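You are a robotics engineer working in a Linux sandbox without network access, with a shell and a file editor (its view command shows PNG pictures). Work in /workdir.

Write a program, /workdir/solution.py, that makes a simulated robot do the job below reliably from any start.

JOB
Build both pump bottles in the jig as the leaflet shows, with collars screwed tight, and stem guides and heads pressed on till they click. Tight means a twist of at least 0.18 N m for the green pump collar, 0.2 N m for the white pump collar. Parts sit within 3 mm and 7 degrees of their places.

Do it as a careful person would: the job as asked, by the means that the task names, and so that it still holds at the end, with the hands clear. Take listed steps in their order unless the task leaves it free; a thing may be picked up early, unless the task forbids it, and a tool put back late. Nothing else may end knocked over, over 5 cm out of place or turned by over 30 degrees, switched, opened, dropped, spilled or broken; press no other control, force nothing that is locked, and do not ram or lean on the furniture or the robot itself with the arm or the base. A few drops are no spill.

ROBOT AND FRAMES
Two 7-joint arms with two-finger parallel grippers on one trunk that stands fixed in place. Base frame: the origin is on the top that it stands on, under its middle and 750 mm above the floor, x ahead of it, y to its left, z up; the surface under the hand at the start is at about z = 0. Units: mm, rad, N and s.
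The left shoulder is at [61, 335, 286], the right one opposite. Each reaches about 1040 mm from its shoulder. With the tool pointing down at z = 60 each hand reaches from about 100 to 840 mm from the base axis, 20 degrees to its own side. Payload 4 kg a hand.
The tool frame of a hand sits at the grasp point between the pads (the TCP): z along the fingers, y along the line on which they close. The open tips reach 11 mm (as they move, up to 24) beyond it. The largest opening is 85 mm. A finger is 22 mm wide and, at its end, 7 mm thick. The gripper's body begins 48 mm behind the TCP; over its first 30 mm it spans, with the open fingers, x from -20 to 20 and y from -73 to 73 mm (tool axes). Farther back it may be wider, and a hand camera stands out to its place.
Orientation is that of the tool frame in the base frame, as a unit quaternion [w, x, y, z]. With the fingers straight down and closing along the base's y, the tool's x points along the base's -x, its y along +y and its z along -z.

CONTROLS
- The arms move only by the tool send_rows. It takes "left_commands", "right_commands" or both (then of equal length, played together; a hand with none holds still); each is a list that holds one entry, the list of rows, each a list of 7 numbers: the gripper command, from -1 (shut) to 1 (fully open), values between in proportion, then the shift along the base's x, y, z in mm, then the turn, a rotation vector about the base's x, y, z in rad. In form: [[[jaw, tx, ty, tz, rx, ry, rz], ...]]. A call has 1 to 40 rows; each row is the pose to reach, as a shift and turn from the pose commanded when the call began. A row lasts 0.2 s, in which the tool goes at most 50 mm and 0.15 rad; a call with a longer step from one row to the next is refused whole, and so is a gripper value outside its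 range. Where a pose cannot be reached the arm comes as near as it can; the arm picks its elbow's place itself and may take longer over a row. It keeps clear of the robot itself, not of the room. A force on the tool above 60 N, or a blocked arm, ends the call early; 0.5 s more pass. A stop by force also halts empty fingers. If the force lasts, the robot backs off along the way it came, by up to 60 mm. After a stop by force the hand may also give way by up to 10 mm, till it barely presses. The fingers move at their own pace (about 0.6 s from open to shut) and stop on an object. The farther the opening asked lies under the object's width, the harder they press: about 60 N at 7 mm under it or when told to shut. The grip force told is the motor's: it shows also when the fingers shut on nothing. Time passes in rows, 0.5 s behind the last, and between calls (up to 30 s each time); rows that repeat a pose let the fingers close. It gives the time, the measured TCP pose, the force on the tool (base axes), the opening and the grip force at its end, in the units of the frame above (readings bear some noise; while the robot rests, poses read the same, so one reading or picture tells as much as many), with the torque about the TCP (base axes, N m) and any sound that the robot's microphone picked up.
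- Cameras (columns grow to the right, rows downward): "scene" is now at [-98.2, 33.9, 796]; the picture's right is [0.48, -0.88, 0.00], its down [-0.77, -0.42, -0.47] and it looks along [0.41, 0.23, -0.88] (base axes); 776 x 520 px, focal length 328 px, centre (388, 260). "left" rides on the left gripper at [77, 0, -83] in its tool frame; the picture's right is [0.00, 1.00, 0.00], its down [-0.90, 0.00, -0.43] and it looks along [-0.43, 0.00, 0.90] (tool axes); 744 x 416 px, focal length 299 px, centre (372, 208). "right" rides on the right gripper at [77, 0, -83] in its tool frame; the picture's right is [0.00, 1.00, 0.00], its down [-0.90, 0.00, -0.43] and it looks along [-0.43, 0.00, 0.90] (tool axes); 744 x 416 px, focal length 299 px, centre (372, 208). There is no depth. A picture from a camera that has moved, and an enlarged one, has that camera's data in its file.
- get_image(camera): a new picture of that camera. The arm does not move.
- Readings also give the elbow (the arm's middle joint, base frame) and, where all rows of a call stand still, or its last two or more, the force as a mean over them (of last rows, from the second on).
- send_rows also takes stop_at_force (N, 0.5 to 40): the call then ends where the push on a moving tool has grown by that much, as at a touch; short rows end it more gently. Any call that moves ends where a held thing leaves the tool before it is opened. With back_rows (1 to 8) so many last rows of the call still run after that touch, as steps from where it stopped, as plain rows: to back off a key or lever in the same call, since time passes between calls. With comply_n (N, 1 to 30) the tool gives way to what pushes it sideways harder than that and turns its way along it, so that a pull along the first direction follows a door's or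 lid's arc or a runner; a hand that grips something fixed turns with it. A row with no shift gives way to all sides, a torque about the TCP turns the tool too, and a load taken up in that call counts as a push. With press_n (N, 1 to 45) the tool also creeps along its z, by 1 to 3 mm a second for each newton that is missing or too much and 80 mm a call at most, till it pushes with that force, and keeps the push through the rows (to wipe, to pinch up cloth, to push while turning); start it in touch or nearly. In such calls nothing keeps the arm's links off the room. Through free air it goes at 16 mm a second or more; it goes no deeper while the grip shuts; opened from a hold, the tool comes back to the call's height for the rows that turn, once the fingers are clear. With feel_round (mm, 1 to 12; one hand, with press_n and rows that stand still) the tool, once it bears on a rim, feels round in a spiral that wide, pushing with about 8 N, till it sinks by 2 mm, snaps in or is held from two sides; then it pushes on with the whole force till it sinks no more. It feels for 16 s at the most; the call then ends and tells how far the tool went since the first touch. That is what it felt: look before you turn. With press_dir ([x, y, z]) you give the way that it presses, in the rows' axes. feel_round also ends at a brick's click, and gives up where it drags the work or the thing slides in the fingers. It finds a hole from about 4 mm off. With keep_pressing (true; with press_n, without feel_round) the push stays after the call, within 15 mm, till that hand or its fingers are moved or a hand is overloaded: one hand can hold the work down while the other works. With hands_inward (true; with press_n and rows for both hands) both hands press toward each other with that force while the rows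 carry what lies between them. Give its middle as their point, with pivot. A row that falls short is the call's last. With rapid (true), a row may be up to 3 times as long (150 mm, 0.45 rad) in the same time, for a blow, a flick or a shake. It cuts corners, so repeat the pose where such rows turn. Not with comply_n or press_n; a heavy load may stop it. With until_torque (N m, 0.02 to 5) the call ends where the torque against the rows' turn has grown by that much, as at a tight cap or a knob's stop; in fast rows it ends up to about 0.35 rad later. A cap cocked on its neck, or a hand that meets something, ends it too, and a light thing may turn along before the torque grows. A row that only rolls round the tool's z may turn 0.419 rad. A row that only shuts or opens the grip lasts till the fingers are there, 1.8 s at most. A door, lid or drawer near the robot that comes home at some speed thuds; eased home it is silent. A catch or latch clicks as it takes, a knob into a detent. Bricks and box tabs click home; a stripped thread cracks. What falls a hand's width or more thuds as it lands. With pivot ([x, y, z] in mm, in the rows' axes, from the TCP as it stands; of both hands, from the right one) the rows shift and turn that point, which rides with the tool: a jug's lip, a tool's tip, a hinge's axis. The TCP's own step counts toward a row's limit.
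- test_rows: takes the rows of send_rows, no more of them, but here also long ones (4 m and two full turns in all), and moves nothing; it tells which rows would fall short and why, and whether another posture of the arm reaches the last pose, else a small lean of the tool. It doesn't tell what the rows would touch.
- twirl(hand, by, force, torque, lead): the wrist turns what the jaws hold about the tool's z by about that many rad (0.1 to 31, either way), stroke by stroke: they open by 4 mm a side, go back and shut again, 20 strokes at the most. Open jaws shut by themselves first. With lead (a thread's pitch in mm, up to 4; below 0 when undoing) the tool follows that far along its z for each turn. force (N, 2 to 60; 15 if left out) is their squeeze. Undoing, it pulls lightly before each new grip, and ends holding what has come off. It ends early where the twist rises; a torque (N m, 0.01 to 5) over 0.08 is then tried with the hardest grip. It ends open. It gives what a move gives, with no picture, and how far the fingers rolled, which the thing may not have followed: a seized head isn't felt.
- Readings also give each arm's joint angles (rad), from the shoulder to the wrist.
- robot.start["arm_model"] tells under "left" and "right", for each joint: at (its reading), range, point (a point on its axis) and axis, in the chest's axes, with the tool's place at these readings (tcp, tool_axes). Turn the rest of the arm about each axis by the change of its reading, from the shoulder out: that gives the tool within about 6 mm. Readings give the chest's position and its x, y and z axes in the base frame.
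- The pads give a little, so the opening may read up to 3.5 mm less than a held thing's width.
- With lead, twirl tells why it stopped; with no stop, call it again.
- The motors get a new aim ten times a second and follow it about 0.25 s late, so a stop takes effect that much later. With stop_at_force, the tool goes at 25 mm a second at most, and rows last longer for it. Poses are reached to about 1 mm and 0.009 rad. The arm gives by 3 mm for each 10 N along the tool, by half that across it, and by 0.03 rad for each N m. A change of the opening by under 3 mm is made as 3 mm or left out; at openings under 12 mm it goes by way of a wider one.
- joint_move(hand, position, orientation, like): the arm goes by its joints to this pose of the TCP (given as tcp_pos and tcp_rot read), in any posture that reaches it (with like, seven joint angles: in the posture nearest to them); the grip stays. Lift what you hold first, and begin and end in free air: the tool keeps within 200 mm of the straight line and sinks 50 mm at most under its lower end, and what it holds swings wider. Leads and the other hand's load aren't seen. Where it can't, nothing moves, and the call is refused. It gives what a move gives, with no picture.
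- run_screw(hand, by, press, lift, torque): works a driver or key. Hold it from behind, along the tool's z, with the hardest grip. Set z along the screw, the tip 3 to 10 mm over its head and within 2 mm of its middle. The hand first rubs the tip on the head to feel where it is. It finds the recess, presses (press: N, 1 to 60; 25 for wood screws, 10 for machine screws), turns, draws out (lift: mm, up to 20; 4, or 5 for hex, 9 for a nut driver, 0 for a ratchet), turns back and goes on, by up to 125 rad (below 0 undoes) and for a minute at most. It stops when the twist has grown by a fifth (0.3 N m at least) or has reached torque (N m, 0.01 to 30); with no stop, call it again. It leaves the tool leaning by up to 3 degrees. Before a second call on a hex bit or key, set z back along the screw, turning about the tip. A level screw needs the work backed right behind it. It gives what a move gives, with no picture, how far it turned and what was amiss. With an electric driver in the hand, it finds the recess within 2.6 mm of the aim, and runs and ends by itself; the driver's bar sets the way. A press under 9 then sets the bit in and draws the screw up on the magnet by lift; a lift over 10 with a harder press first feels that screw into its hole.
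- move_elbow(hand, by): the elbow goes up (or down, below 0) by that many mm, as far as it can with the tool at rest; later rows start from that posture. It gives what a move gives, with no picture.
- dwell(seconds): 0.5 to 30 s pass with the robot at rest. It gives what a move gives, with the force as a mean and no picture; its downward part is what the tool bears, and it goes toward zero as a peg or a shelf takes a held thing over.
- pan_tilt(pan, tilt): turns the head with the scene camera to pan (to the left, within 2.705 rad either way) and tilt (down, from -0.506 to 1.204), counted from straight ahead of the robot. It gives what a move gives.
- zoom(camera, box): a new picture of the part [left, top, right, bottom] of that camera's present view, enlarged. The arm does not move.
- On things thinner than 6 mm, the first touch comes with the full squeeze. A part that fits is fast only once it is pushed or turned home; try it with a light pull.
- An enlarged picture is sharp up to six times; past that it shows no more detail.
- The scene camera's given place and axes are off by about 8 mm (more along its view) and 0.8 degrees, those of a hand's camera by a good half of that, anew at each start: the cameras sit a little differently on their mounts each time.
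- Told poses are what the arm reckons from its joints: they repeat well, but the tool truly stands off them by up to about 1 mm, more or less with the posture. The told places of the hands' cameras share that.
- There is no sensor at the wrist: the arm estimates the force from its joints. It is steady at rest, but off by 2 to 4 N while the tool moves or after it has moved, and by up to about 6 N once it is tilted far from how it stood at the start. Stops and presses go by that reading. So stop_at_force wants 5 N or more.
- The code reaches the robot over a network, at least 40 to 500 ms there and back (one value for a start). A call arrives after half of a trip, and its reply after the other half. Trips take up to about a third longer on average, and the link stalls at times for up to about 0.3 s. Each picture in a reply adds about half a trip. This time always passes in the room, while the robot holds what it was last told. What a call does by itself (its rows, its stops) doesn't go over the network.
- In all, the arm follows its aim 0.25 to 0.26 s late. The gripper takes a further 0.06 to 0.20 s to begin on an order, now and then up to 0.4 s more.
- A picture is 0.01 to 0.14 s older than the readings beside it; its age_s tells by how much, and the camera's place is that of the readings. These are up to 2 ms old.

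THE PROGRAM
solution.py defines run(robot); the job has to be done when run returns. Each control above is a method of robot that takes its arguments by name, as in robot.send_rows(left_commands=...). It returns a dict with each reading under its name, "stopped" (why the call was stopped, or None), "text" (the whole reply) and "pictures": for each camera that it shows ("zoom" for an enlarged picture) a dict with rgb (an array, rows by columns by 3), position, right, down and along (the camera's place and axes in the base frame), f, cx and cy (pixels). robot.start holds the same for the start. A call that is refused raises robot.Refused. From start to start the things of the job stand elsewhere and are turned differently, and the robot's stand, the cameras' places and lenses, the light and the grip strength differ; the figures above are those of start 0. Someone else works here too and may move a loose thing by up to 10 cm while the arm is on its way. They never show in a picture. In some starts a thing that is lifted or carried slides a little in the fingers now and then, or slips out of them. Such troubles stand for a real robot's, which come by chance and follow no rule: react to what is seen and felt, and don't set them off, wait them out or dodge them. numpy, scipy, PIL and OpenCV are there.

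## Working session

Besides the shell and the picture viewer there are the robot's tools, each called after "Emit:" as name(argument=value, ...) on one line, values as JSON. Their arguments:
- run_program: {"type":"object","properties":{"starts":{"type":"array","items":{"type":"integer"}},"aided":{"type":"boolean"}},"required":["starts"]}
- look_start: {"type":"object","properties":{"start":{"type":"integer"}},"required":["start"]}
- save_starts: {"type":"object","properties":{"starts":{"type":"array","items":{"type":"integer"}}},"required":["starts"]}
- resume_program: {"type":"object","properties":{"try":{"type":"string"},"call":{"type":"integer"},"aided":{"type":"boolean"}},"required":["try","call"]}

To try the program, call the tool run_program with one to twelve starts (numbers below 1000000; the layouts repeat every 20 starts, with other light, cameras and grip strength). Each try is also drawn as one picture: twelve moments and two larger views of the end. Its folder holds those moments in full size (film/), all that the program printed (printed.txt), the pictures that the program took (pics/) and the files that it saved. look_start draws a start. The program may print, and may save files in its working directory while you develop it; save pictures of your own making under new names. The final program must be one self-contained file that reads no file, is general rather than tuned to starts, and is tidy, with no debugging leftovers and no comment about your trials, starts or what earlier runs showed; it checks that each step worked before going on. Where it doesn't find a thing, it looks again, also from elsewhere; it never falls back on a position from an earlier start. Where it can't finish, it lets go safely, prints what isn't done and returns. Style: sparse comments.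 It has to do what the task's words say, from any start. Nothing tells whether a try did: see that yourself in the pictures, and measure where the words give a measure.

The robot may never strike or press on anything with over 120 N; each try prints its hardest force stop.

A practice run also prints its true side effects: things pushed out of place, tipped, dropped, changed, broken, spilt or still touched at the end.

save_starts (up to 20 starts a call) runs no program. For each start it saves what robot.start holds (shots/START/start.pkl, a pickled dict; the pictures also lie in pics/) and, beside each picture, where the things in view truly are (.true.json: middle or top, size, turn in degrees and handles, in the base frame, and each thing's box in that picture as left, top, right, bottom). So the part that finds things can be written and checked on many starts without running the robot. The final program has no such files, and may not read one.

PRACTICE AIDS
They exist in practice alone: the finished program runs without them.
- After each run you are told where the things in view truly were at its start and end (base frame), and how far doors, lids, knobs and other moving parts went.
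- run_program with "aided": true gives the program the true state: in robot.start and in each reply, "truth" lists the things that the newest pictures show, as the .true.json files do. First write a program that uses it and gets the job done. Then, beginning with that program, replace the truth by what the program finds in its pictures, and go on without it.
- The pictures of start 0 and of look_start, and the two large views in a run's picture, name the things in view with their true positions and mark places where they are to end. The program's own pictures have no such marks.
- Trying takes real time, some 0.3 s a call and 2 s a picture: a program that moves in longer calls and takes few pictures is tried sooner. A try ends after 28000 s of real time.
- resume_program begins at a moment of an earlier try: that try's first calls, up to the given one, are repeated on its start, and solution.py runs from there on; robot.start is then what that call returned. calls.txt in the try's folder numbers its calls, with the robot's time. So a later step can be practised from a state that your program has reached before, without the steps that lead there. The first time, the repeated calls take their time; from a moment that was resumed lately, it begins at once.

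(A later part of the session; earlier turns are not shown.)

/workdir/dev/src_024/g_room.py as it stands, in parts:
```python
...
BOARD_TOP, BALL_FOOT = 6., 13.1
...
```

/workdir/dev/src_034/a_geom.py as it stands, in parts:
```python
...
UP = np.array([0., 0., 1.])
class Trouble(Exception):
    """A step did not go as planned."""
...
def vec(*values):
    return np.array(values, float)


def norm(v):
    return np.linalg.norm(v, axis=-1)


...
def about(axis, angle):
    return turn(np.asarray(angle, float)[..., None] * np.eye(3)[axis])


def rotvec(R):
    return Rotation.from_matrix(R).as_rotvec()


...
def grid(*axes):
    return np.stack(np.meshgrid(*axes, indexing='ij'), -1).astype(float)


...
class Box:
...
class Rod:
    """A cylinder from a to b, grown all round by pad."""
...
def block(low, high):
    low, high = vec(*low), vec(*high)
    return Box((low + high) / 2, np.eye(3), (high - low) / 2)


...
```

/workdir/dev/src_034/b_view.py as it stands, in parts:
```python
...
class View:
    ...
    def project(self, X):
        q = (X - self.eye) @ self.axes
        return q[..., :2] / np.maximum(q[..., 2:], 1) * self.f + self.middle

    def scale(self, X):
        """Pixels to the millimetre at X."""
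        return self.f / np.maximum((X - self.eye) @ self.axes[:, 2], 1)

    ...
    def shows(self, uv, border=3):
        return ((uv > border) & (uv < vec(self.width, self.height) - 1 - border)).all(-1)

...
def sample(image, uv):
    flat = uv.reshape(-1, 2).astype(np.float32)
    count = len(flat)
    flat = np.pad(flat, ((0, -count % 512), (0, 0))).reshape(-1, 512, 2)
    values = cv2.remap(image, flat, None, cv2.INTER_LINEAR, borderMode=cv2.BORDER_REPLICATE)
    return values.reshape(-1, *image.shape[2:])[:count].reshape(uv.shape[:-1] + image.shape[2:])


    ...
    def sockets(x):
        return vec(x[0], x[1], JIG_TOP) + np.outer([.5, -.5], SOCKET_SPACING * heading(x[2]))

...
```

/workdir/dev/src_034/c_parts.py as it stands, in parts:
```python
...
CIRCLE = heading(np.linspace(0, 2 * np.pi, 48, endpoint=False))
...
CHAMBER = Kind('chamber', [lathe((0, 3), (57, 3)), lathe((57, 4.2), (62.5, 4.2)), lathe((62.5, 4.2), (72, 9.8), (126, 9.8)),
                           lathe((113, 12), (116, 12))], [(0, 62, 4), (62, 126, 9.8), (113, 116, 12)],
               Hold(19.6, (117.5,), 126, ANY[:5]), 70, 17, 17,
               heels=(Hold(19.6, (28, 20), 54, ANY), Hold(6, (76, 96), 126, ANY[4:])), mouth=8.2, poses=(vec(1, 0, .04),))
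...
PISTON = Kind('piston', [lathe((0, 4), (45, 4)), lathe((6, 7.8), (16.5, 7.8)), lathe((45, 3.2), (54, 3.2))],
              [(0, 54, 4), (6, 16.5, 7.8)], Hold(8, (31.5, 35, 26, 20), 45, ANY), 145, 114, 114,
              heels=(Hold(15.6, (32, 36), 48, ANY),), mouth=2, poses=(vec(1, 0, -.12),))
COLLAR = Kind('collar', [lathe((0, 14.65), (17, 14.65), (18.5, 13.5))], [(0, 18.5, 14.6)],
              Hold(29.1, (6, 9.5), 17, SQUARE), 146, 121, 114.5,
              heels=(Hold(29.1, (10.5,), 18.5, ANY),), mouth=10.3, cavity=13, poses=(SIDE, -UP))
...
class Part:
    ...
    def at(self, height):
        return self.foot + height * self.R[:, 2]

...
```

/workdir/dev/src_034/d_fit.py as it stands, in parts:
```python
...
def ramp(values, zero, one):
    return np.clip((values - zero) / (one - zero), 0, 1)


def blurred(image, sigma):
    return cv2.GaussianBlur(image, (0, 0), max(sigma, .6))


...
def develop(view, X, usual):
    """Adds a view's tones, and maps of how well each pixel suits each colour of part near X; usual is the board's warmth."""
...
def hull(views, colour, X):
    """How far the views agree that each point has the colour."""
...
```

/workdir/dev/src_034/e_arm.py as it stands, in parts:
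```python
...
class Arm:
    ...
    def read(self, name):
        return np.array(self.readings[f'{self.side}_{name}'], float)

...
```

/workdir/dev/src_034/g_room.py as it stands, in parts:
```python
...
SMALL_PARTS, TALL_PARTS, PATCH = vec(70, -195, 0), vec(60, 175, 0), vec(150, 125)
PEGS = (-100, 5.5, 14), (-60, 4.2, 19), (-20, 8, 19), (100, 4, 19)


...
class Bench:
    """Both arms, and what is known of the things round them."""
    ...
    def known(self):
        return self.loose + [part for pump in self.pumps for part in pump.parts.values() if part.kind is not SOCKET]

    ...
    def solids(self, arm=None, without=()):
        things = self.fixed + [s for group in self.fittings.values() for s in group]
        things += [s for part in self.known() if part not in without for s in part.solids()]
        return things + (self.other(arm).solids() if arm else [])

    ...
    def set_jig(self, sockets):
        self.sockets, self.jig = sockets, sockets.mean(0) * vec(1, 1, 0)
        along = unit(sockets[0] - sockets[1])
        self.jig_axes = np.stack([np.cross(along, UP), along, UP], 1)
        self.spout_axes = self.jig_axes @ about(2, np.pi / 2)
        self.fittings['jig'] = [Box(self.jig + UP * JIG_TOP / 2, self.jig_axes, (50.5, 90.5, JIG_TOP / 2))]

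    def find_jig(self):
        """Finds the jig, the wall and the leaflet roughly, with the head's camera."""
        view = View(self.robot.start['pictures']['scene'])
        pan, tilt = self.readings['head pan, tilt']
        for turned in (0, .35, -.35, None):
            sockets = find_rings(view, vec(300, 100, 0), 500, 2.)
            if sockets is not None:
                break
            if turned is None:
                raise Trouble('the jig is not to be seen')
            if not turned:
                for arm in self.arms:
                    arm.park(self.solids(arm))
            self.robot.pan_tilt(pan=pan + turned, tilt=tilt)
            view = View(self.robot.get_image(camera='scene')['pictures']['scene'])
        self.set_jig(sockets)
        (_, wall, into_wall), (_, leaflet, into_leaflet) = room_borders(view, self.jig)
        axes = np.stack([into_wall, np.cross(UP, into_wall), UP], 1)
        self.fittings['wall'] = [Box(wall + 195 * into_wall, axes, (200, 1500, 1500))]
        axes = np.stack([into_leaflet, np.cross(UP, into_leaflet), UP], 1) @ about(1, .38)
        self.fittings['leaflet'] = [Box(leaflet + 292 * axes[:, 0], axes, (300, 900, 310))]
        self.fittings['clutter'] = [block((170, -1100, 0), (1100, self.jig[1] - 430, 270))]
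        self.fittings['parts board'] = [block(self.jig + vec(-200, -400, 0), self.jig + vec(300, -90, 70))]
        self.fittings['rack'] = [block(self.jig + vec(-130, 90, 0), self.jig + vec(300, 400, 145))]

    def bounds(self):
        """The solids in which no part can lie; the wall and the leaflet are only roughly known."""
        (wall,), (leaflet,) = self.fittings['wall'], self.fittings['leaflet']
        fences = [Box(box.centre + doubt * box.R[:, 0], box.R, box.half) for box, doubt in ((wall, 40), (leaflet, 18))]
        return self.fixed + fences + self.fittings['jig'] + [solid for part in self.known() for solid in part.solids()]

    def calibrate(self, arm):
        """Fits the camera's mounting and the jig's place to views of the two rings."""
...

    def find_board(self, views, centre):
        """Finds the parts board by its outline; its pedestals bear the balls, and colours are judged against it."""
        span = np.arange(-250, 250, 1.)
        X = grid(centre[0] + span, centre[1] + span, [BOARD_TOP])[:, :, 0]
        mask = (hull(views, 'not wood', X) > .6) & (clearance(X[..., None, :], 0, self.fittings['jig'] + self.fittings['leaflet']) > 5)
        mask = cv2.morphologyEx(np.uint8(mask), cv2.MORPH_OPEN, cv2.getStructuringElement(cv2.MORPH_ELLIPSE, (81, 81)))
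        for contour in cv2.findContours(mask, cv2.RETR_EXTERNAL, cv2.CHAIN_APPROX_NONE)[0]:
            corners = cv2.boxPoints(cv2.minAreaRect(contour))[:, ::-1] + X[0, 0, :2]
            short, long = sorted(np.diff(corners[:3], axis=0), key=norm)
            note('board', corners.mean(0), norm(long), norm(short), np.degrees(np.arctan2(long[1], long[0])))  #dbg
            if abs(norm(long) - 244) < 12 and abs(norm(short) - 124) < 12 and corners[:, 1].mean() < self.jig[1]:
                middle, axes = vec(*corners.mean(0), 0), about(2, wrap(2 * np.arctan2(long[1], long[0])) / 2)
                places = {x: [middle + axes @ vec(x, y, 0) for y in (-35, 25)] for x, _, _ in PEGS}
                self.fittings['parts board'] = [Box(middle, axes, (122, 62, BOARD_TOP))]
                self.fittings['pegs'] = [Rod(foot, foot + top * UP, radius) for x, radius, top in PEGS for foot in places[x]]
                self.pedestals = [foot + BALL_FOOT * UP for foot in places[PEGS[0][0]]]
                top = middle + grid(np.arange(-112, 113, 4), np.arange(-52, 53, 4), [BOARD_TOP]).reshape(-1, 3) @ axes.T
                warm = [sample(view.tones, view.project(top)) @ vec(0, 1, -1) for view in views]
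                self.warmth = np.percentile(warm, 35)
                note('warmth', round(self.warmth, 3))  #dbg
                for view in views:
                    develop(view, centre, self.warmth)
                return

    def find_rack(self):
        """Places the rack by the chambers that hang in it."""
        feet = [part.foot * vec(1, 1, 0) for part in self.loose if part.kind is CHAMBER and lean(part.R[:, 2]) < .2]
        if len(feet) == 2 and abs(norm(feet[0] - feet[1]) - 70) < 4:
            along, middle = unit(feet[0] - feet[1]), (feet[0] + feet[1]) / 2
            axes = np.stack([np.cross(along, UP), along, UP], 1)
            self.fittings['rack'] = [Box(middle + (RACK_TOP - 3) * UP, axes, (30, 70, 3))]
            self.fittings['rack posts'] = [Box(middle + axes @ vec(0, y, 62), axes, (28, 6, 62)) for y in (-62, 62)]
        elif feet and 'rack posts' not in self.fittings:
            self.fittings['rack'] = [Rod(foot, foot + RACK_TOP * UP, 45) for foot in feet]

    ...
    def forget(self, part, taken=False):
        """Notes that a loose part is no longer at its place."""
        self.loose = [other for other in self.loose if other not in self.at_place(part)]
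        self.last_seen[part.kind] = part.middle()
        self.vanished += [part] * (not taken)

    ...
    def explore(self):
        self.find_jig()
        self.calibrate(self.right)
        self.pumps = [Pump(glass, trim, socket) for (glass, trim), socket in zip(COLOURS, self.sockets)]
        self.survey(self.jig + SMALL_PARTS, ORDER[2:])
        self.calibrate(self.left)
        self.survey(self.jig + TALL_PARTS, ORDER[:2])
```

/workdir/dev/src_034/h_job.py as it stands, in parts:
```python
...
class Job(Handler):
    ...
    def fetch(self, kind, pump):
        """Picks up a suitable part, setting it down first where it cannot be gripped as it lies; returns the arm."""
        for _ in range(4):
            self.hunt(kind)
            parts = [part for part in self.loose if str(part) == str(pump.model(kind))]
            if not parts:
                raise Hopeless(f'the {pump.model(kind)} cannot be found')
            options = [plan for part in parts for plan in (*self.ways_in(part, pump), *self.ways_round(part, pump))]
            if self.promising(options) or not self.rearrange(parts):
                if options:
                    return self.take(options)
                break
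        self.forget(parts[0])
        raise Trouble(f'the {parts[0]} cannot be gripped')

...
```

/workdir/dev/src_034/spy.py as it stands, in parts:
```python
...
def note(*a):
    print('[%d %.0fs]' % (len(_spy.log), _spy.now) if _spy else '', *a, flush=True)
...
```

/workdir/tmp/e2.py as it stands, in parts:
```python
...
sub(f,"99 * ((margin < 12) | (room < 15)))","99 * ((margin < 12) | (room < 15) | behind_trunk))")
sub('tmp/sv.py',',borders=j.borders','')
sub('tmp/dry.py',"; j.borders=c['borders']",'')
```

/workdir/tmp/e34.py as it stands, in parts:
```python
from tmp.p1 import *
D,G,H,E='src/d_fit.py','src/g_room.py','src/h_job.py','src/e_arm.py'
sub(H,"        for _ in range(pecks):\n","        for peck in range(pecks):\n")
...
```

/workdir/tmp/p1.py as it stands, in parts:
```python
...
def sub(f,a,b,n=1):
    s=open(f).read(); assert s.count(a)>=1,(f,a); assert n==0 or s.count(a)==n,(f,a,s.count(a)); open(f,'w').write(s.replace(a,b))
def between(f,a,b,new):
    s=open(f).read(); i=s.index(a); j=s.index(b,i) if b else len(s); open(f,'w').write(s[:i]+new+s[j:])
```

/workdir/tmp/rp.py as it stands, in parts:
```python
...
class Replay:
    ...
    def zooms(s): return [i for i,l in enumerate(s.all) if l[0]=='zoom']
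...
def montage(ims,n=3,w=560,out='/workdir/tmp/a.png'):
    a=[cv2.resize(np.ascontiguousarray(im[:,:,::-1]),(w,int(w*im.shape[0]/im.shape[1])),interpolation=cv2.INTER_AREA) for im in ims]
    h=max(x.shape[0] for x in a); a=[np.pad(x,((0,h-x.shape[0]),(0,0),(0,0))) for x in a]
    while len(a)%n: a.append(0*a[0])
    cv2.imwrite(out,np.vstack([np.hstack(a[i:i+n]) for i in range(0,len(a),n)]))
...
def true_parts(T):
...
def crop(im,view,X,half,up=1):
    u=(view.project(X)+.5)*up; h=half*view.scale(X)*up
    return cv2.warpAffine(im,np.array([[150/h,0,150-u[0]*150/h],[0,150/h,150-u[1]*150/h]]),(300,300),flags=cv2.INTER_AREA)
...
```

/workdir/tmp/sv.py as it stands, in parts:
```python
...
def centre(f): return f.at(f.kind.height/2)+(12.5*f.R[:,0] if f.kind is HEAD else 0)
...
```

```bash
cd /workdir && cat tmp/p1.py; python3 - <<'E'
from tmp.p1 import *
f='src/g_room.py'
between(f,"        self.fittings['clutter'] = [block((170","    def bounds(self):","""        for name, blocks in ROUGH_BLOCKS.items():
            self.fittings[name] = [block(self.jig + low, self.jig + high) for low, high in blocks]

""")
sub(f,"""PEGS = (-100, 5.5, 14), (-60, 4.2, 19), (-20, 8, 19), (100, 4, 19)
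""","""BOARD_HALF, PEGS = vec(122, 62), ((-100, 5.5, 14), (-60, 4.2, 19), (-20, 8, 19), (100, 4, 19))
ROUGH_BLOCKS = {    # to be kept clear of, from the jig's middle
    'parts board': [((-200, -400, 0), (300, -90, 70))],
    'rack': [((-130, 90, 0), (300, 400, 145))],
    'clutter': [((-45, -1400, 0), (900, -440, 20)), ((-45, -1400, 0), (900, -450, 75)), ((80, -1400, 0), (900, -468, 135)),
                ((340, -1400, 0), (900, -430, 270)), ((-110, -1400, 0), (900, -700, 270))]}
""")
sub(f,"""        return self.fixed + fences + self.fittings['jig'] + [solid for part in self.known() for solid in part.solids()]""",
"""        parts = [solid for part in self.known() for solid in part.solids()]
        return self.fixed + fences + self.fittings['jig'] + self.fittings['clutter'] + parts""")
between(f,"    def find_board(self, views, centre):","    def find_rack(self):",'''    def find_board(self, views, centre):
        """Finds the parts board by its outline; its pedestals bear the balls, and colours are judged against it."""
        span = np.arange(-250, 250, 1.)
        X = grid(centre[0] + span, centre[1] + span, [BOARD_TOP])[:, :, 0]
        mask, matches = np.float32(hull(views, 'not wood', X) * (X[..., 1] < self.jig[1])), []
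        for axes in about(2, np.radians(np.arange(-12, 12.1, .5))):
            beyond = (abs(grid(np.arange(-145, 146), np.arange(-95, 96)) @ axes[:2, :2]) - BOARD_HALF).max(-1)
            within, round_it = (cv2.filter2D(mask, -1, np.float32(part / part.sum()), borderType=cv2.BORDER_CONSTANT)
                                for part in (beyond < 0, abs(beyond - 3) < 3))
            score = np.where(within > .93, within - round_it, 0)
            matches.append((score.max(), X.reshape(-1, 3)[score.argmax()] * vec(1, 1, 0), axes))
        score, middle, axes = max(matches, key=lambda match: match[0])
        note('board', middle, round(score, 2), np.degrees(rotvec(axes)[2]))  #dbg
        if score < .65:
            return
        places = {x: [middle + axes @ vec(x, y, 0) for y in (-35, 25)] for x, _, _ in PEGS}
        self.fittings['parts board'] = [Box(middle, axes, (*BOARD_HALF, BOARD_TOP))]
        self.fittings['pegs'] = [Rod(foot, foot + top * UP, radius) for x, radius, top in PEGS for foot in places[x]]
        self.pedestals = [foot + BALL_FOOT * UP for foot in places[PEGS[0][0]]]
        top = middle + grid(*[np.arange(10 - half, half - 9, 4) for half in BOARD_HALF], [BOARD_TOP]).reshape(-1, 3) @ axes.T
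        self.warmth = np.percentile([sample(view.tones, view.project(top)) @ vec(0, 1, -1) for view in views], 35)
        note('warmth', round(self.warmth, 3))  #dbg
        for view in views:
            develop(view, centre, self.warmth)

''')
sub(f,"""        self.find_jig()
        self.calibrate(self.right)
""","""        self.find_jig()
        rough = self.jig
        self.calibrate(self.right)
        for box in (box for name in ('wall', 'leaflet', *ROUGH_BLOCKS) for box in self.fittings[name]):
            box.centre = box.centre + self.jig - rough
""")
sub('src/h_job.py',"""        self.forget(parts[0])
        raise Trouble(f'the {parts[0]} cannot be gripped')""","""        self.forget(parts[0], self.attempt < 4)
        raise Trouble(f'the {parts[0]} cannot be gripped')""")
E
cat > tmp/b24.py <<'E'
from tmp.rp import *
import tmp.rp as m
from tmp.sim import Dry
for run in sys.argv[1:]:
    run=os.path.basename(run); m.note=lambda *a:None
    r=Replay(run); z=r.zooms(); r.view(z[0]); s=int(run.split('start')[1])
    d=Dry(s%20); d.start=r.start; d.s=dict(r.start); j=Bench(d); j.find_jig(); j.set_jig(r.sockets)
    f=[int(x) for x in re.findall(r'\[(\d+) \d+s\] fit',open(r.dir+'/out.txt').read())]
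    out=[]; m.note=lambda *a:out.append(a[1:])
    for k,c in ((0,SMALL_PARTS),(1,TALL_PARTS)):
        Z=[i for i in z if i>=f[k]][:4]; t=time.time()
        j.find_board([develop(r.view(i),j.jig+c,-.27) for i in Z],j.jig+c)
    B=sorted({tuple(t['centre'][:2]) for l in r.all[:40] if not isinstance(l[2],str) for t in l[2].get('truth') or [] if 'ball' in t['name']},key=lambda b:b[1])
    print(s,*out,[np.round(p[:2]-b,1) for p,b in zip(j.pedestals,B)],round(time.time()-t,1))
E
python3 -m tmp.b24 runs/034_start4* runs/033_start27[2-9] 2>&1 | sed 's/np.float[0-9]*//g; s/array//g'
```

```text
import re
def sub(f,a,b,n=1):
    s=open(f).read(); assert s.count(a)>=1,(f,a); assert n==0 or s.count(a)==n,(f,a,s.count(a)); open(f,'w').write(s.replace(a,b))
def between(f,a,b,new):
    s=open(f).read(); i=s.index(a); j=s.index(b,i) if b else len(s); open(f,'w').write(s[:i]+new+s[j:])
400 (([247.09,  70.32,   0.  ]), (0.93), (2.5)) ((-0.277),) (([-11.91, 175.32,   0.  ]), (0.0), (-12.000000000000002)) [([-0.3,  1. ]), ([0.1, 0.9])] 1.9
401 (([340.18,  62.41,   0.  ]), (0.85), (0.0)) ((-0.285),) (([ 88.18, 175.41,   0.  ]), (0.0), (-12.000000000000002)) [([ 0.2, -0.6]), ([ 0.2, -0.6])] 1.9
402 (([352.38,  60.36,   0.  ]), (0.96), (0.0)) ((-0.286),) (([ 87.38, 175.36,   0.  ]), (0.0), (-12.000000000000002)) [([0.4, 0.4]), ([0.4, 0.4])] 2.6
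403 (([302.08, 110.59,   0.  ]), (0.86), (0.0)) ((-0.271),) (([ 38.08, 224.59,   0.  ]), (0.0), (-12.000000000000002)) [([0.1, 0.6]), ([0.1, 0.6])] 1.7
404 (([352.19,  60.89,   0.  ]), (0.88), (0.0)) ((-0.301),) (([ 88.19, 174.89,   0.  ]), (0.0), (-12.000000000000002)) [([0.2, 0.9]), ([0.2, 0.9])] 1.7
405 (([294.98, -32.03,   0.  ]), (0.94), (-4.0)) ((-0.279),) (([37.98, 74.97,  0.  ]), (0.0), (-12.000000000000002)) [([-0.2, -1. ]), ([-0. , -1.1])] 1.8
406 (([351.64,  60.06,   0.  ]), (0.92), (0.0)) ((-0.29),) (([ 87.64, 175.06,   0.  ]), (0.0), (-12.000000000000002)) [([-0.4,  0.1]), ([-0.4,  0.1])] 2.3
407 (([300.99,  59.95,   0.  ]), (0.93), (0.0)) ((-0.26),) (([ 37.99, 174.95,   0.  ]), (0.0), (-12.000000000000002)) [([-1. , -0.1]), ([-1. , -0.1])] 1.7
408 (([352.09,  60.16,   0.  ]), (0.87), (0.0)) ((-0.287),) (([ 88.09, 175.16,   0.  ]), (0.0), (-12.000000000000002)) [([0.1, 0.2]), ([0.1, 0.2])] 2.0
409 (([351.63,  60.97,   0.  ]), (0.89), (0.0)) ((-0.288),) (([ 87.63, 174.97,   0.  ]), (0.0), (-12.000000000000002)) [([-0.4,  1. ]), ([-0.4,  1. ])] 1.7
410 (([352.03, 110.86,   0.  ]), (0.88), (0.0)) ((-0.288),) (([ 88.03, 224.86,   0.  ]), (0.0), (-12.000000000000002)) [([0. , 0.9]), ([0. , 0.9])] 1.7
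411 (([352.89,  60.07,   0.  ]), (0.84), (0.0)) ((-0.288),) (([ 87.89, 175.07,   0.  ]), (0.0), (-12.000000000000002)) [([0.9, 0.1]), ([0.9, 0.1])] 1.6
272 (([251.71,  59.91,   0.  ]), (0.92), (0.0)) ((-0.292),) (([-12.29, 174.91,   0.  ]), (0.0), (-12.000000000000002)) [([-0.3, -0.1]), ([-0.3, -0.1])] 1.7
273 (([353.13,  60.24,   0.  ]), (0.92), (0.0)) ((-0.275),) (([ 88.13, 175.24,   0.  ]), (0.0), (-12.000000000000002)) [([1.1, 0.2]), ([1.1, 0.2])] 1.6
274 (([352.19,  60.67,   0.  ]), (0.91), (0.0)) ((-0.291),) (([ 88.19, 174.67,   0.  ]), (0.0), (-12.000000000000002)) [([0.2, 0.7]), ([0.2, 0.7])] 1.7
275 (([354.05,  61.  ,   0.  ]), (0.89), (0.0)) ((-0.281),) (([ 88.05, 175.  ,   0.  ]), (0.0), (-12.000000000000002)) [([2., 1.]), ([2., 1.])] 1.6
276 (([352.54,  60.1 ,   0.  ]), (0.95), (0.0)) ((-0.284),) (([ 87.54, 175.1 ,   0.  ]), (0.0), (-12.000000000000002)) [([0.5, 0.1]), ([0.5, 0.1])] 1.7
277 (([351.82,  59.9 ,   0.  ]), (0.91), (0.0)) ((-0.285),) (([ 87.82, 174.9 ,   0.  ]), (0.0), (-12.000000000000002)) [([-0.2, -0.1]), ([-0.2, -0.1])] 1.7
278 (([346.72,  73.  ,   0.  ]), (0.92), (4.0)) ((-0.293),) (([ 87.72, 175.  ,   0.  ]), (0.0), (-12.000000000000002)) [([ 0.4, -0.9]), ([ 0.2, -1. ])] 2.2
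279 (([350.96,  60.23,   0.  ]), (0.94), (0.0)) ((-0.288),) (([ 87.96, 175.23,   0.  ]), (0.0), (-12.000000000000002)) [([-1. ,  0.2]), ([-1. ,  0.2])] 1.6
```

```bash
cd /workdir && python3 - <<'E'
from tmp.p1 import *
sub('src/g_room.py',"(X[..., 1] < self.jig[1])), []","(abs(self.jig[1] - 200 - X[..., 1]) < 200)), []")
sub('tmp/sv.py',"j.find_jig(); j.set_jig(r.sockets)","j.find_jig(); rough=j.jig; j.set_jig(r.sockets)\n    for b in (b for n in ('wall','leaflet',*ROUGH_BLOCKS) for b in j.fittings[n]): b.centre=b.centre+j.jig-rough")
E
grep -n "TROUBLE" -B4 -A3 runs/034_start404/out.txt | tail -30 | cut -c1-200; python3 - <<'E'
from tmp.rp import *
r=Replay('034_start404'); ims=[]
Z=[i for i in r.zooms() if i>513]; print(Z)
for i in Z[:4]+Z[8:12]:
    v=r.view(i); print(i,v.eye, v.scale(vec(311,268,38))); ims.append(crop(v.rgb,v,vec(300,260,38),100))
montage(ims,4,400)
E
```

```text
148-[499 1098s]    press 3 [ 0.  -0.3 -1.1] 133.0 [-1.   0.5  3.4]
149-[507 1110s] take white guide left cost 1.0 slant 0.00 36.6 [395.09 -18.49   0.01] [ 0.28 -1.01  0.01  0.   -0.   -0.  ] 0.98
150-[510 1116s]    gap 23.7 49.4 [ 0.09  0.01 21.99]
151-the white guide is not between the fingers
152:[513 1124s] TROUBLE 
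153-[516 1128s]    TEXT send_rows ['heard: thud']
154-[524 1145s] board [ 79.2 330. ] 95.0 56.0 90.0
155-[533 1182s] board [352.19  60.89] 243.9999542236328 124.00000000000094 180.0
[517, 519, 521, 523, 526, 528, 530, 532, 535, 537, 539, 541, 544, 546, 548, 550, 552, 554, 556, 558, 560, 562, 564, 566, 569, 571, 573, 575, 577, 579, 581, 583, 586, 588, 590, 593]
517 [386.    95.78 387.46] 1.4321376282000862
519 [447.03 327.38 388.26] 1.3069305680593768
521 [301.13 335.54 417.71] 1.5613297092935279
523 [216.31  95.2  386.73] 1.4184960410087706
535 [392.1  103.39 387.55] 1.442791835384757
537 [454.23 334.58 388.12] 1.297171476780461
539 [261.42 330.74 417.66] 1.4590425343369942
541 [224.   103.83 388.05] 1.4378989829861804
```

View /workdir/tmp/a.png

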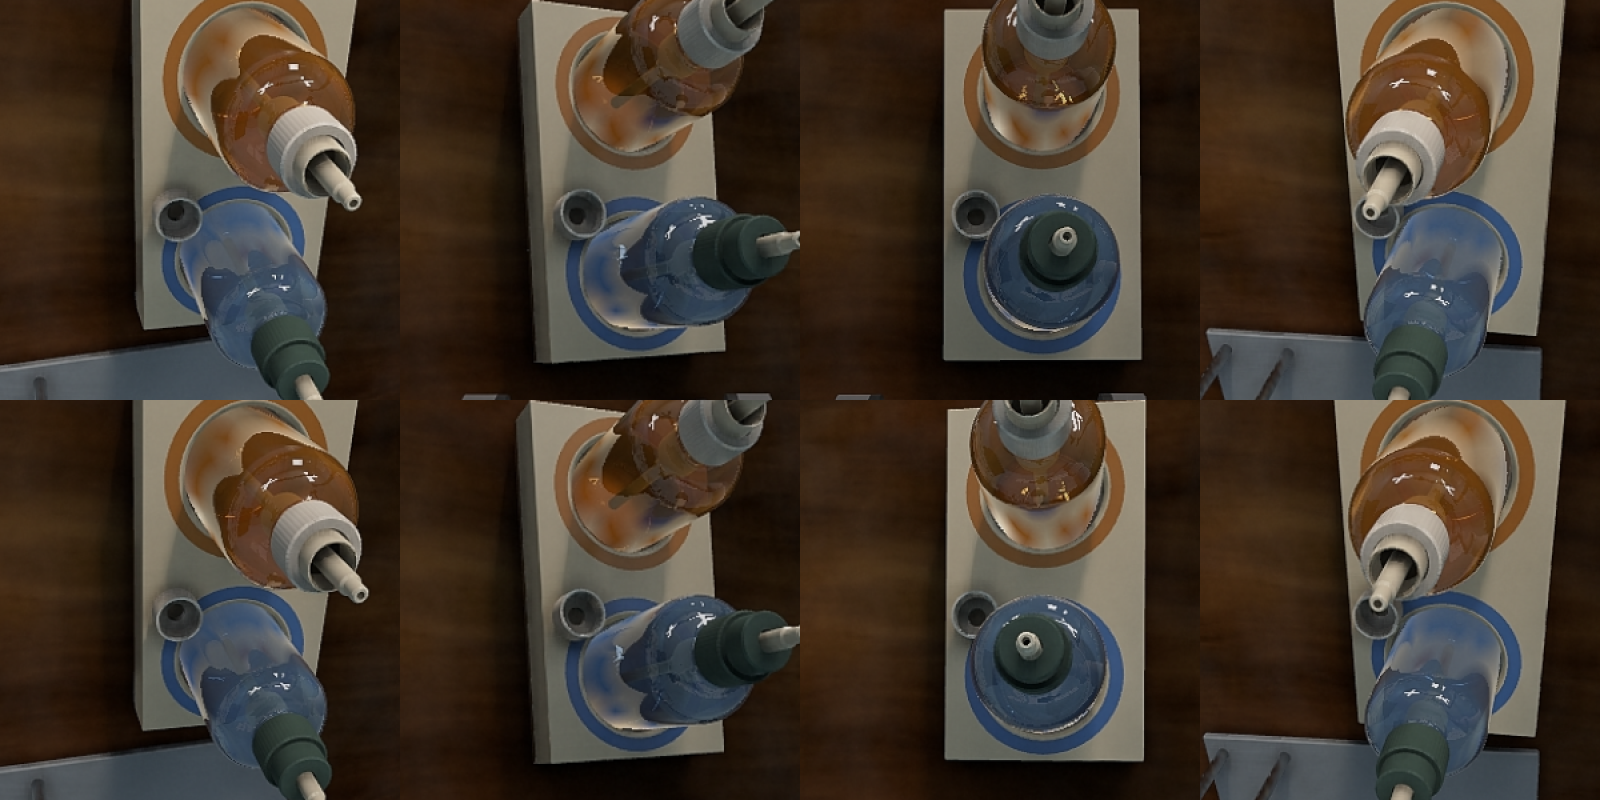

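```bash
cd /workdir && python3 - <<'E'
from tmp.rp import *
r=Replay('034_start404'); ims=[]
def show(v,X,h):
    develop(v,X,-.29); t=blurred(v.tones,.6); warm=t[...,1]-t[...,2]
    out=[crop(v.rgb,v,X,h)]
    for m in (ramp(warm,-.3,.15),ramp(t[...,1]+t[...,2],-.12,.12),v.maps['white']):
        out.append(crop(cv2.applyColorMap(np.uint8(m*255),cv2.COLORMAP_JET)[:,:,::-1].copy(),v,X,h))
    return out
for i in (517,521): ims+=show(r.view(i),vec(300,260,38),80)
r=Replay('034_start408'); z=r.zooms(); ims+=show(r.view(z[5]),vec(290,160,20),80)
montage(ims,4,380)
E
```

```text
(no output)
```

View /workdir/tmp/a.png

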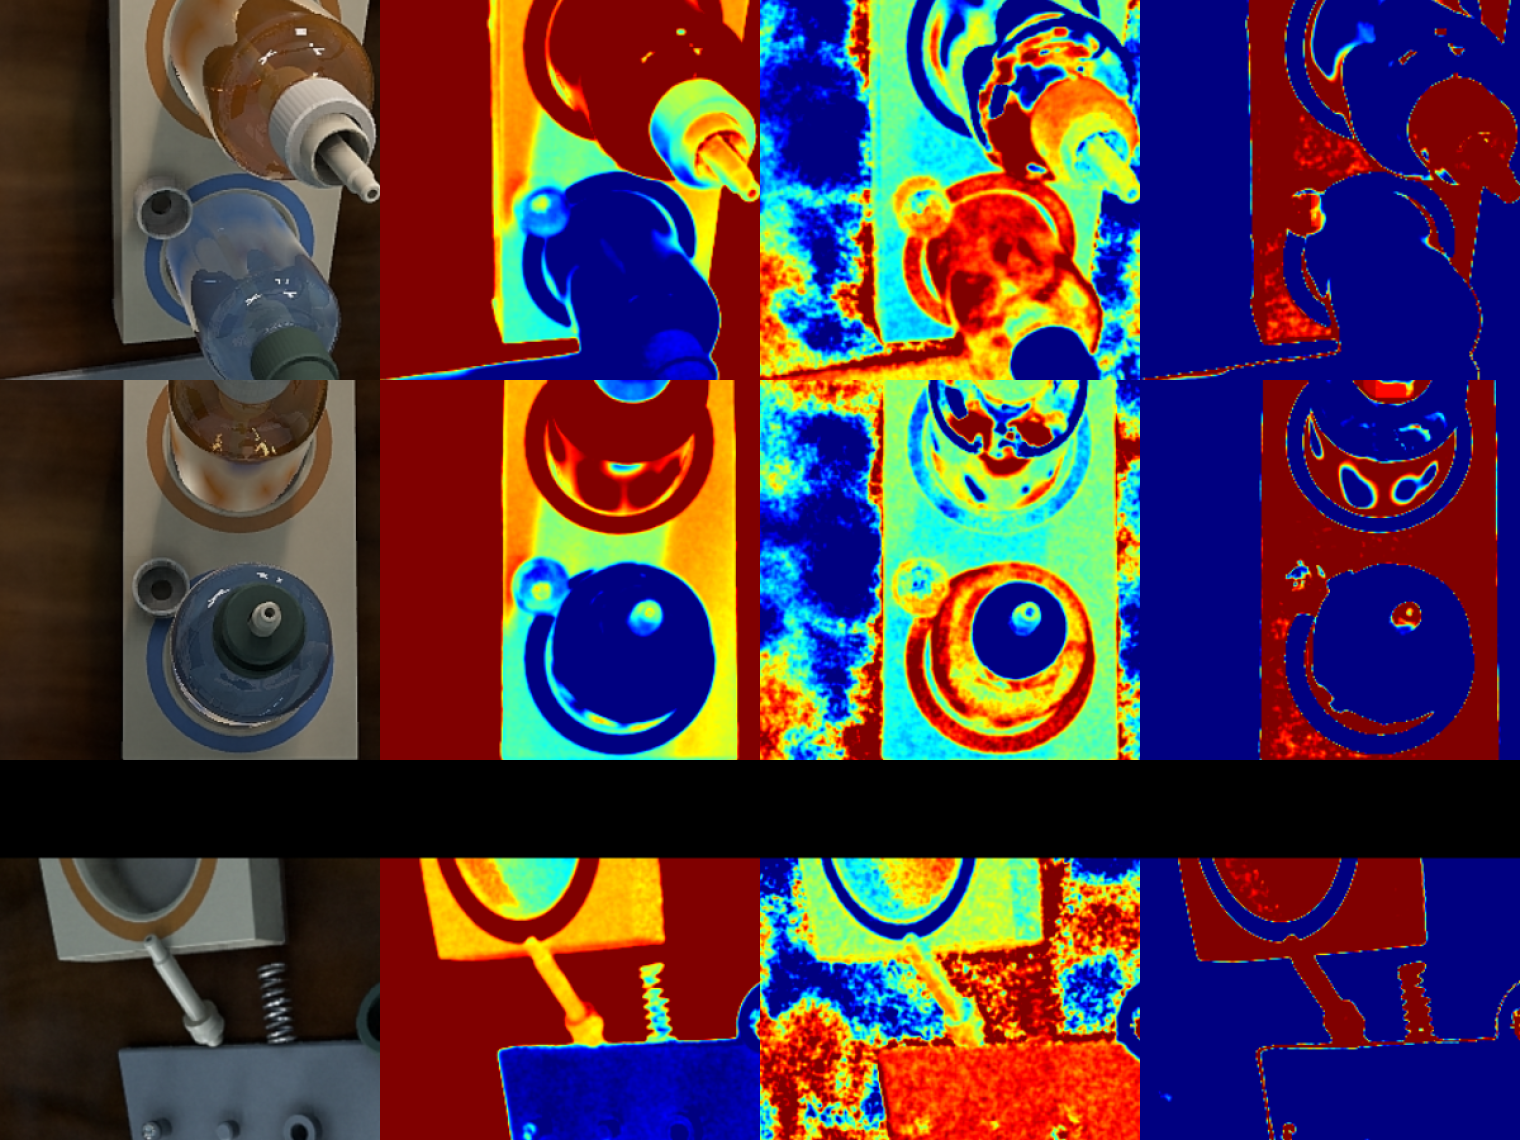

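```bash
cd /workdir && cat > tmp/b25.py <<'E'
from tmp.rp import *
for run in sys.argv[1:]:
    run=os.path.basename(run)
    r=Replay(run); z=r.zooms(); r.view(z[0])
    f=[int(x) for x in re.findall(r'\[(\d+) \d+s\] fit',open(r.dir+'/out.txt').read())]
    T={}
    for l in r.all[:40]:
        if not isinstance(l[2],str):
            for x in l[2].get('truth') or []: T[x['name'],tuple(x['centre'])]=x
    P=true_parts(T.values()); jig=r.sockets.mean(0)
    J=jig+np.array([(x,y,0) for x in (-46,46) for y in np.arange(-86,87,2.)]+[(x,y,0) for x in np.arange(-46,47,2.) for y in (-88,0)])
    D={'jig':[],'white':[],'piston':[],'chamber':[]}
    for k in (0,1):
      for i in [i for i in z if i>=f[k]][:4]:
        v=develop(r.view(i),jig,-.28); t=blurred(v.tones,.8*v.scale(jig))
        def g(X):
            uv=v.project(X); uv=uv[v.shows(uv)]
            if not len(uv): return []
            s=sample(t,uv); w=s[:,1]-s[:,2]; return list(np.c_[w,s[:,1]+s[:,2]][(w>-.26)&(w<.15)])
        D['jig']+=g(J)
        for p in P:
            if p.colour=='white': D['white']+=g(p.at(p.kind.height)+8*CIRCLE[::4]*(1.5 if p.kind is COLLAR else 1)) if p.t['tilt']==0 else []
            if p.kind is PISTON: D['piston']+=g(np.array([p.at(h) for h in range(8,45,3)]))
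            if p.kind is CHAMBER: D['chamber']+=g(np.array([p.at(h) for h in range(70,110,3)]))
    print(run[-3:],*[f'{k} w{np.median(np.array(d)[:,0]):.2f} p'+str(np.round(np.percentile(np.array(d)[:,1],[10,50,90])*100).astype(int)) for k,d in D.items() if d])
E
python3 -m tmp.b25 runs/034_start4* runs/033_start27[2-9]
```

```text
400 jig w-0.01 p[-1  1  2] white w-0.12 p[5 6 6] piston w-0.04 p[-2  0  3] chamber w-0.10 p[-4  0  3]
401 jig w0.00 p[0 1 2] white w-0.11 p[6 7 8] piston w-0.03 p[-1  2  4] chamber w-0.04 p[-4 -1  4]
402 jig w-0.00 p[-1  0  2] white w-0.11 p[5 6 6] piston w-0.05 p[-2  1  2] chamber w-0.12 p[-4  0  4]
403 jig w0.01 p[0 1 2] white w-0.10 p[5 6 6] piston w-0.03 p[-2  1  3] chamber w-0.06 p[-4  0  3]
404 jig w0.00 p[0 0 1] white w-0.12 p[5 5 6] piston w-0.02 p[-3  0  1] chamber w-0.10 p[-5 -1  3]
405 jig w0.01 p[-1  0  3] white w-0.11 p[5 6 6] piston w-0.03 p[-2  0  3] chamber w-0.02 p[-2  2  5]
406 jig w-0.01 p[-1  0  2] white w-0.11 p[6 6 7] piston w-0.03 p[-1  1  3] chamber w-0.09 p[-7  0  2]
407 jig w0.01 p[-1  0  2] white w-0.11 p[5 5 6] piston w0.01 p[-4  1  3] chamber w-0.04 p[-6 -1  2]
408 jig w0.00 p[-1  1  3] white w-0.10 p[7 7 8] piston w-0.01 p[-1  2  5] chamber w-0.06 p[-5  1  4]
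409 jig w-0.00 p[-1  1  2] white w-0.11 p[5 6 6] piston w-0.02 p[-3  1  2] chamber w-0.06 p[-4 -1  3]
410 jig w-0.02 p[0 1 3] white w-0.12 p[6 6 7] piston w-0.03 p[0 3 5] chamber w-0.08 p[-2  2  4]
411 jig w0.01 p[-1  0  1] white w-0.11 p[5 5 5] piston w-0.03 p[-3  0  1] chamber w-0.08 p[-5 -1  3]
272 jig w-0.00 p[-1  1  2] white w-0.13 p[4 4 5] piston w-0.02 p[-2  0  3] chamber w-0.05 p[-5 -1  1]
273 jig w0.00 p[0 1 1] white w-0.11 p[5 6 6] piston w-0.03 p[-1  1  4] chamber w-0.09 p[-4 -2  3]
274 jig w-0.01 p[-1  1  2] white w-0.13 p[5 6 7] piston w-0.03 p[-1  2  4] chamber w-0.09 p[-2  2  4]
275 jig w-0.01 p[-1  1  2] white w-0.11 p[7 7 9] piston w-0.04 p[-1  1  4] chamber w-0.08 p[-5  0  2]
276 jig w-0.00 p[-1  1  2] white w-0.11 p[5 6 6] piston w-0.04 p[-4 -1  1] chamber w-0.06 p[-6  0  3]
277 jig w-0.01 p[-2 -1  0] white w-0.12 p[4 5 6] piston w-0.04 p[-2 -1  4] chamber w-0.08 p[-4  0  3]
278 jig w-0.00 p[-1  1  2] white w-0.12 p[5 6 7] piston w-0.08 p[-1  1  3] chamber w-0.08 p[-3  0  2]
279 jig w0.00 p[-1  0  2] white w-0.11 p[5 5 6] piston w-0.03 p[-3  0  3] chamber w-0.05 p[-5  0  3]
```

```bash
cd /workdir && cat > tmp/b26.py <<'E'
from tmp.rp import *
for d in sorted(glob.glob('runs/0[23]*_start*')):
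    if not os.path.exists(d+'/log.pkl') or d<'runs/025': continue
    try: L=pickle.load(open(d+'/log.pkl','rb'))
    except Exception: continue
    txt=open(d+'/out.txt').read(); F=re.findall(r'fit \[(.*?)\]',txt)
    if not F: continue
    S=vec(*map(float,F[-1].split())).reshape(2,2); jig=S.mean(0); seen={}
    for i,l in enumerate(L):
        if l[0]!='zoom' or isinstance(l[2],str): continue
        for t in l[2].get('truth') or []:
            c=vec(*t['centre']); 
            if abs(c[0]-jig[0])<62 and abs(c[1]-jig[1])<100 and norm(S-c[:2]).min()>25 and c[2]<75 and c[2]>24 and 'jig' not in t['name']:
                seen.setdefault((t['name'],tuple(np.round(c[:2]-jig)),c[2],t['tilt']),[]).append(i)
    for k,v in seen.items():
        if len(v)>2 and v[0]>60: print(d[5:],k[0],np.array(k[1]),k[2],k[3],v[:12])
E
python3 -m tmp.b26; cat dev/drop4.py
```

```text
029_start229 green pump collar [ 40. -68.] 41.0 0 [109, 111, 113, 116, 119, 121]
029_start229 empty brown bottle [ 7. 15.] 63.0 69 [344, 346, 348, 350, 353, 360, 367, 374, 381, 383, 399, 401]
031_start255 valve ball [ 44. -36.] 37.0 94 [165, 167, 170, 172, 176, 178, 185, 192, 195, 197, 206, 208]
031_start257 pump chamber [-14.  94.] 60.0 152 [561, 565, 567, 569, 572, 574, 578, 580, 587, 594, 599, 601]
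031_start259 white spout head [-37.  -5.] 43.0 178 [766, 768, 770, 772, 776, 783, 785, 792, 794, 796, 798, 801]
032_start261 valve ball [-12. -82.] 37.0 0 [340, 342, 344, 346, 349, 351, 353, 355, 357, 360, 363, 368]
032_start265 empty brown bottle [-16. -20.] 61.0 76 [210, 212, 216, 218, 220, 222, 225, 227, 229, 231, 234, 237]
032_start265 empty brown bottle [-18. -19.] 64.0 64 [257, 265, 268, 276, 278, 286, 288]
032_start265 empty brown bottle [-18. -19.] 65.0 64 [297, 305, 308, 315, 317]
032_start265 empty brown bottle [-18. -19.] 65.0 63 [325, 327, 336, 345, 348, 364]
033_start279 valve ball [-13. -81.] 37.0 10 [139, 141, 143, 146, 149, 152, 159, 166, 169, 172]
034_start404 white stem guide [33. 18.] 38.0 180 [517, 519, 521, 523, 526, 528, 530, 532, 535, 537, 539, 541]
class Job(Job):
    plan = None

    def put_in(self, arm, pump):
        if self.plan is None:
            self.rng = rng = np.random.default_rng(int(abs(self.left.correction).sum() * 1000))
            kinds = [BALL] * (rng.random() < .4) + list(rng.choice([k for k in ORDER if k is not BALL], 2, replace=False))
            self.plan = {(k, int(rng.integers(2))) for k in kinds}
            note('PLAN', sorted((ORDER.index(k), k.name, i) for k, i in self.plan))
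        kind, rng = arm.held.kind, self.rng
        key = kind, self.pumps.index(pump)
        if key in self.plan:
            self.plan.discard(key)
            toward = (vec(*pump.axis, 0) - arm.p) * vec(1, 1, 0)
            if rng.random() < .7:
                arm.line(arm.p + rng.uniform(.1, .8) * toward)
            else:
                arm.line(arm.p - rng.uniform(0, 1) * min(arm.holding().lowest() - 45, 120) * UP * (kind not in (BOTTLE, CHAMBER)))
            note('DROP', arm.held, arm.holding().foot, arm.holding().R[:, 2])
            arm.grip(kind.width + 10)
            arm.holding()
        super().put_in(arm, pump)


PATIENCE = 0
```

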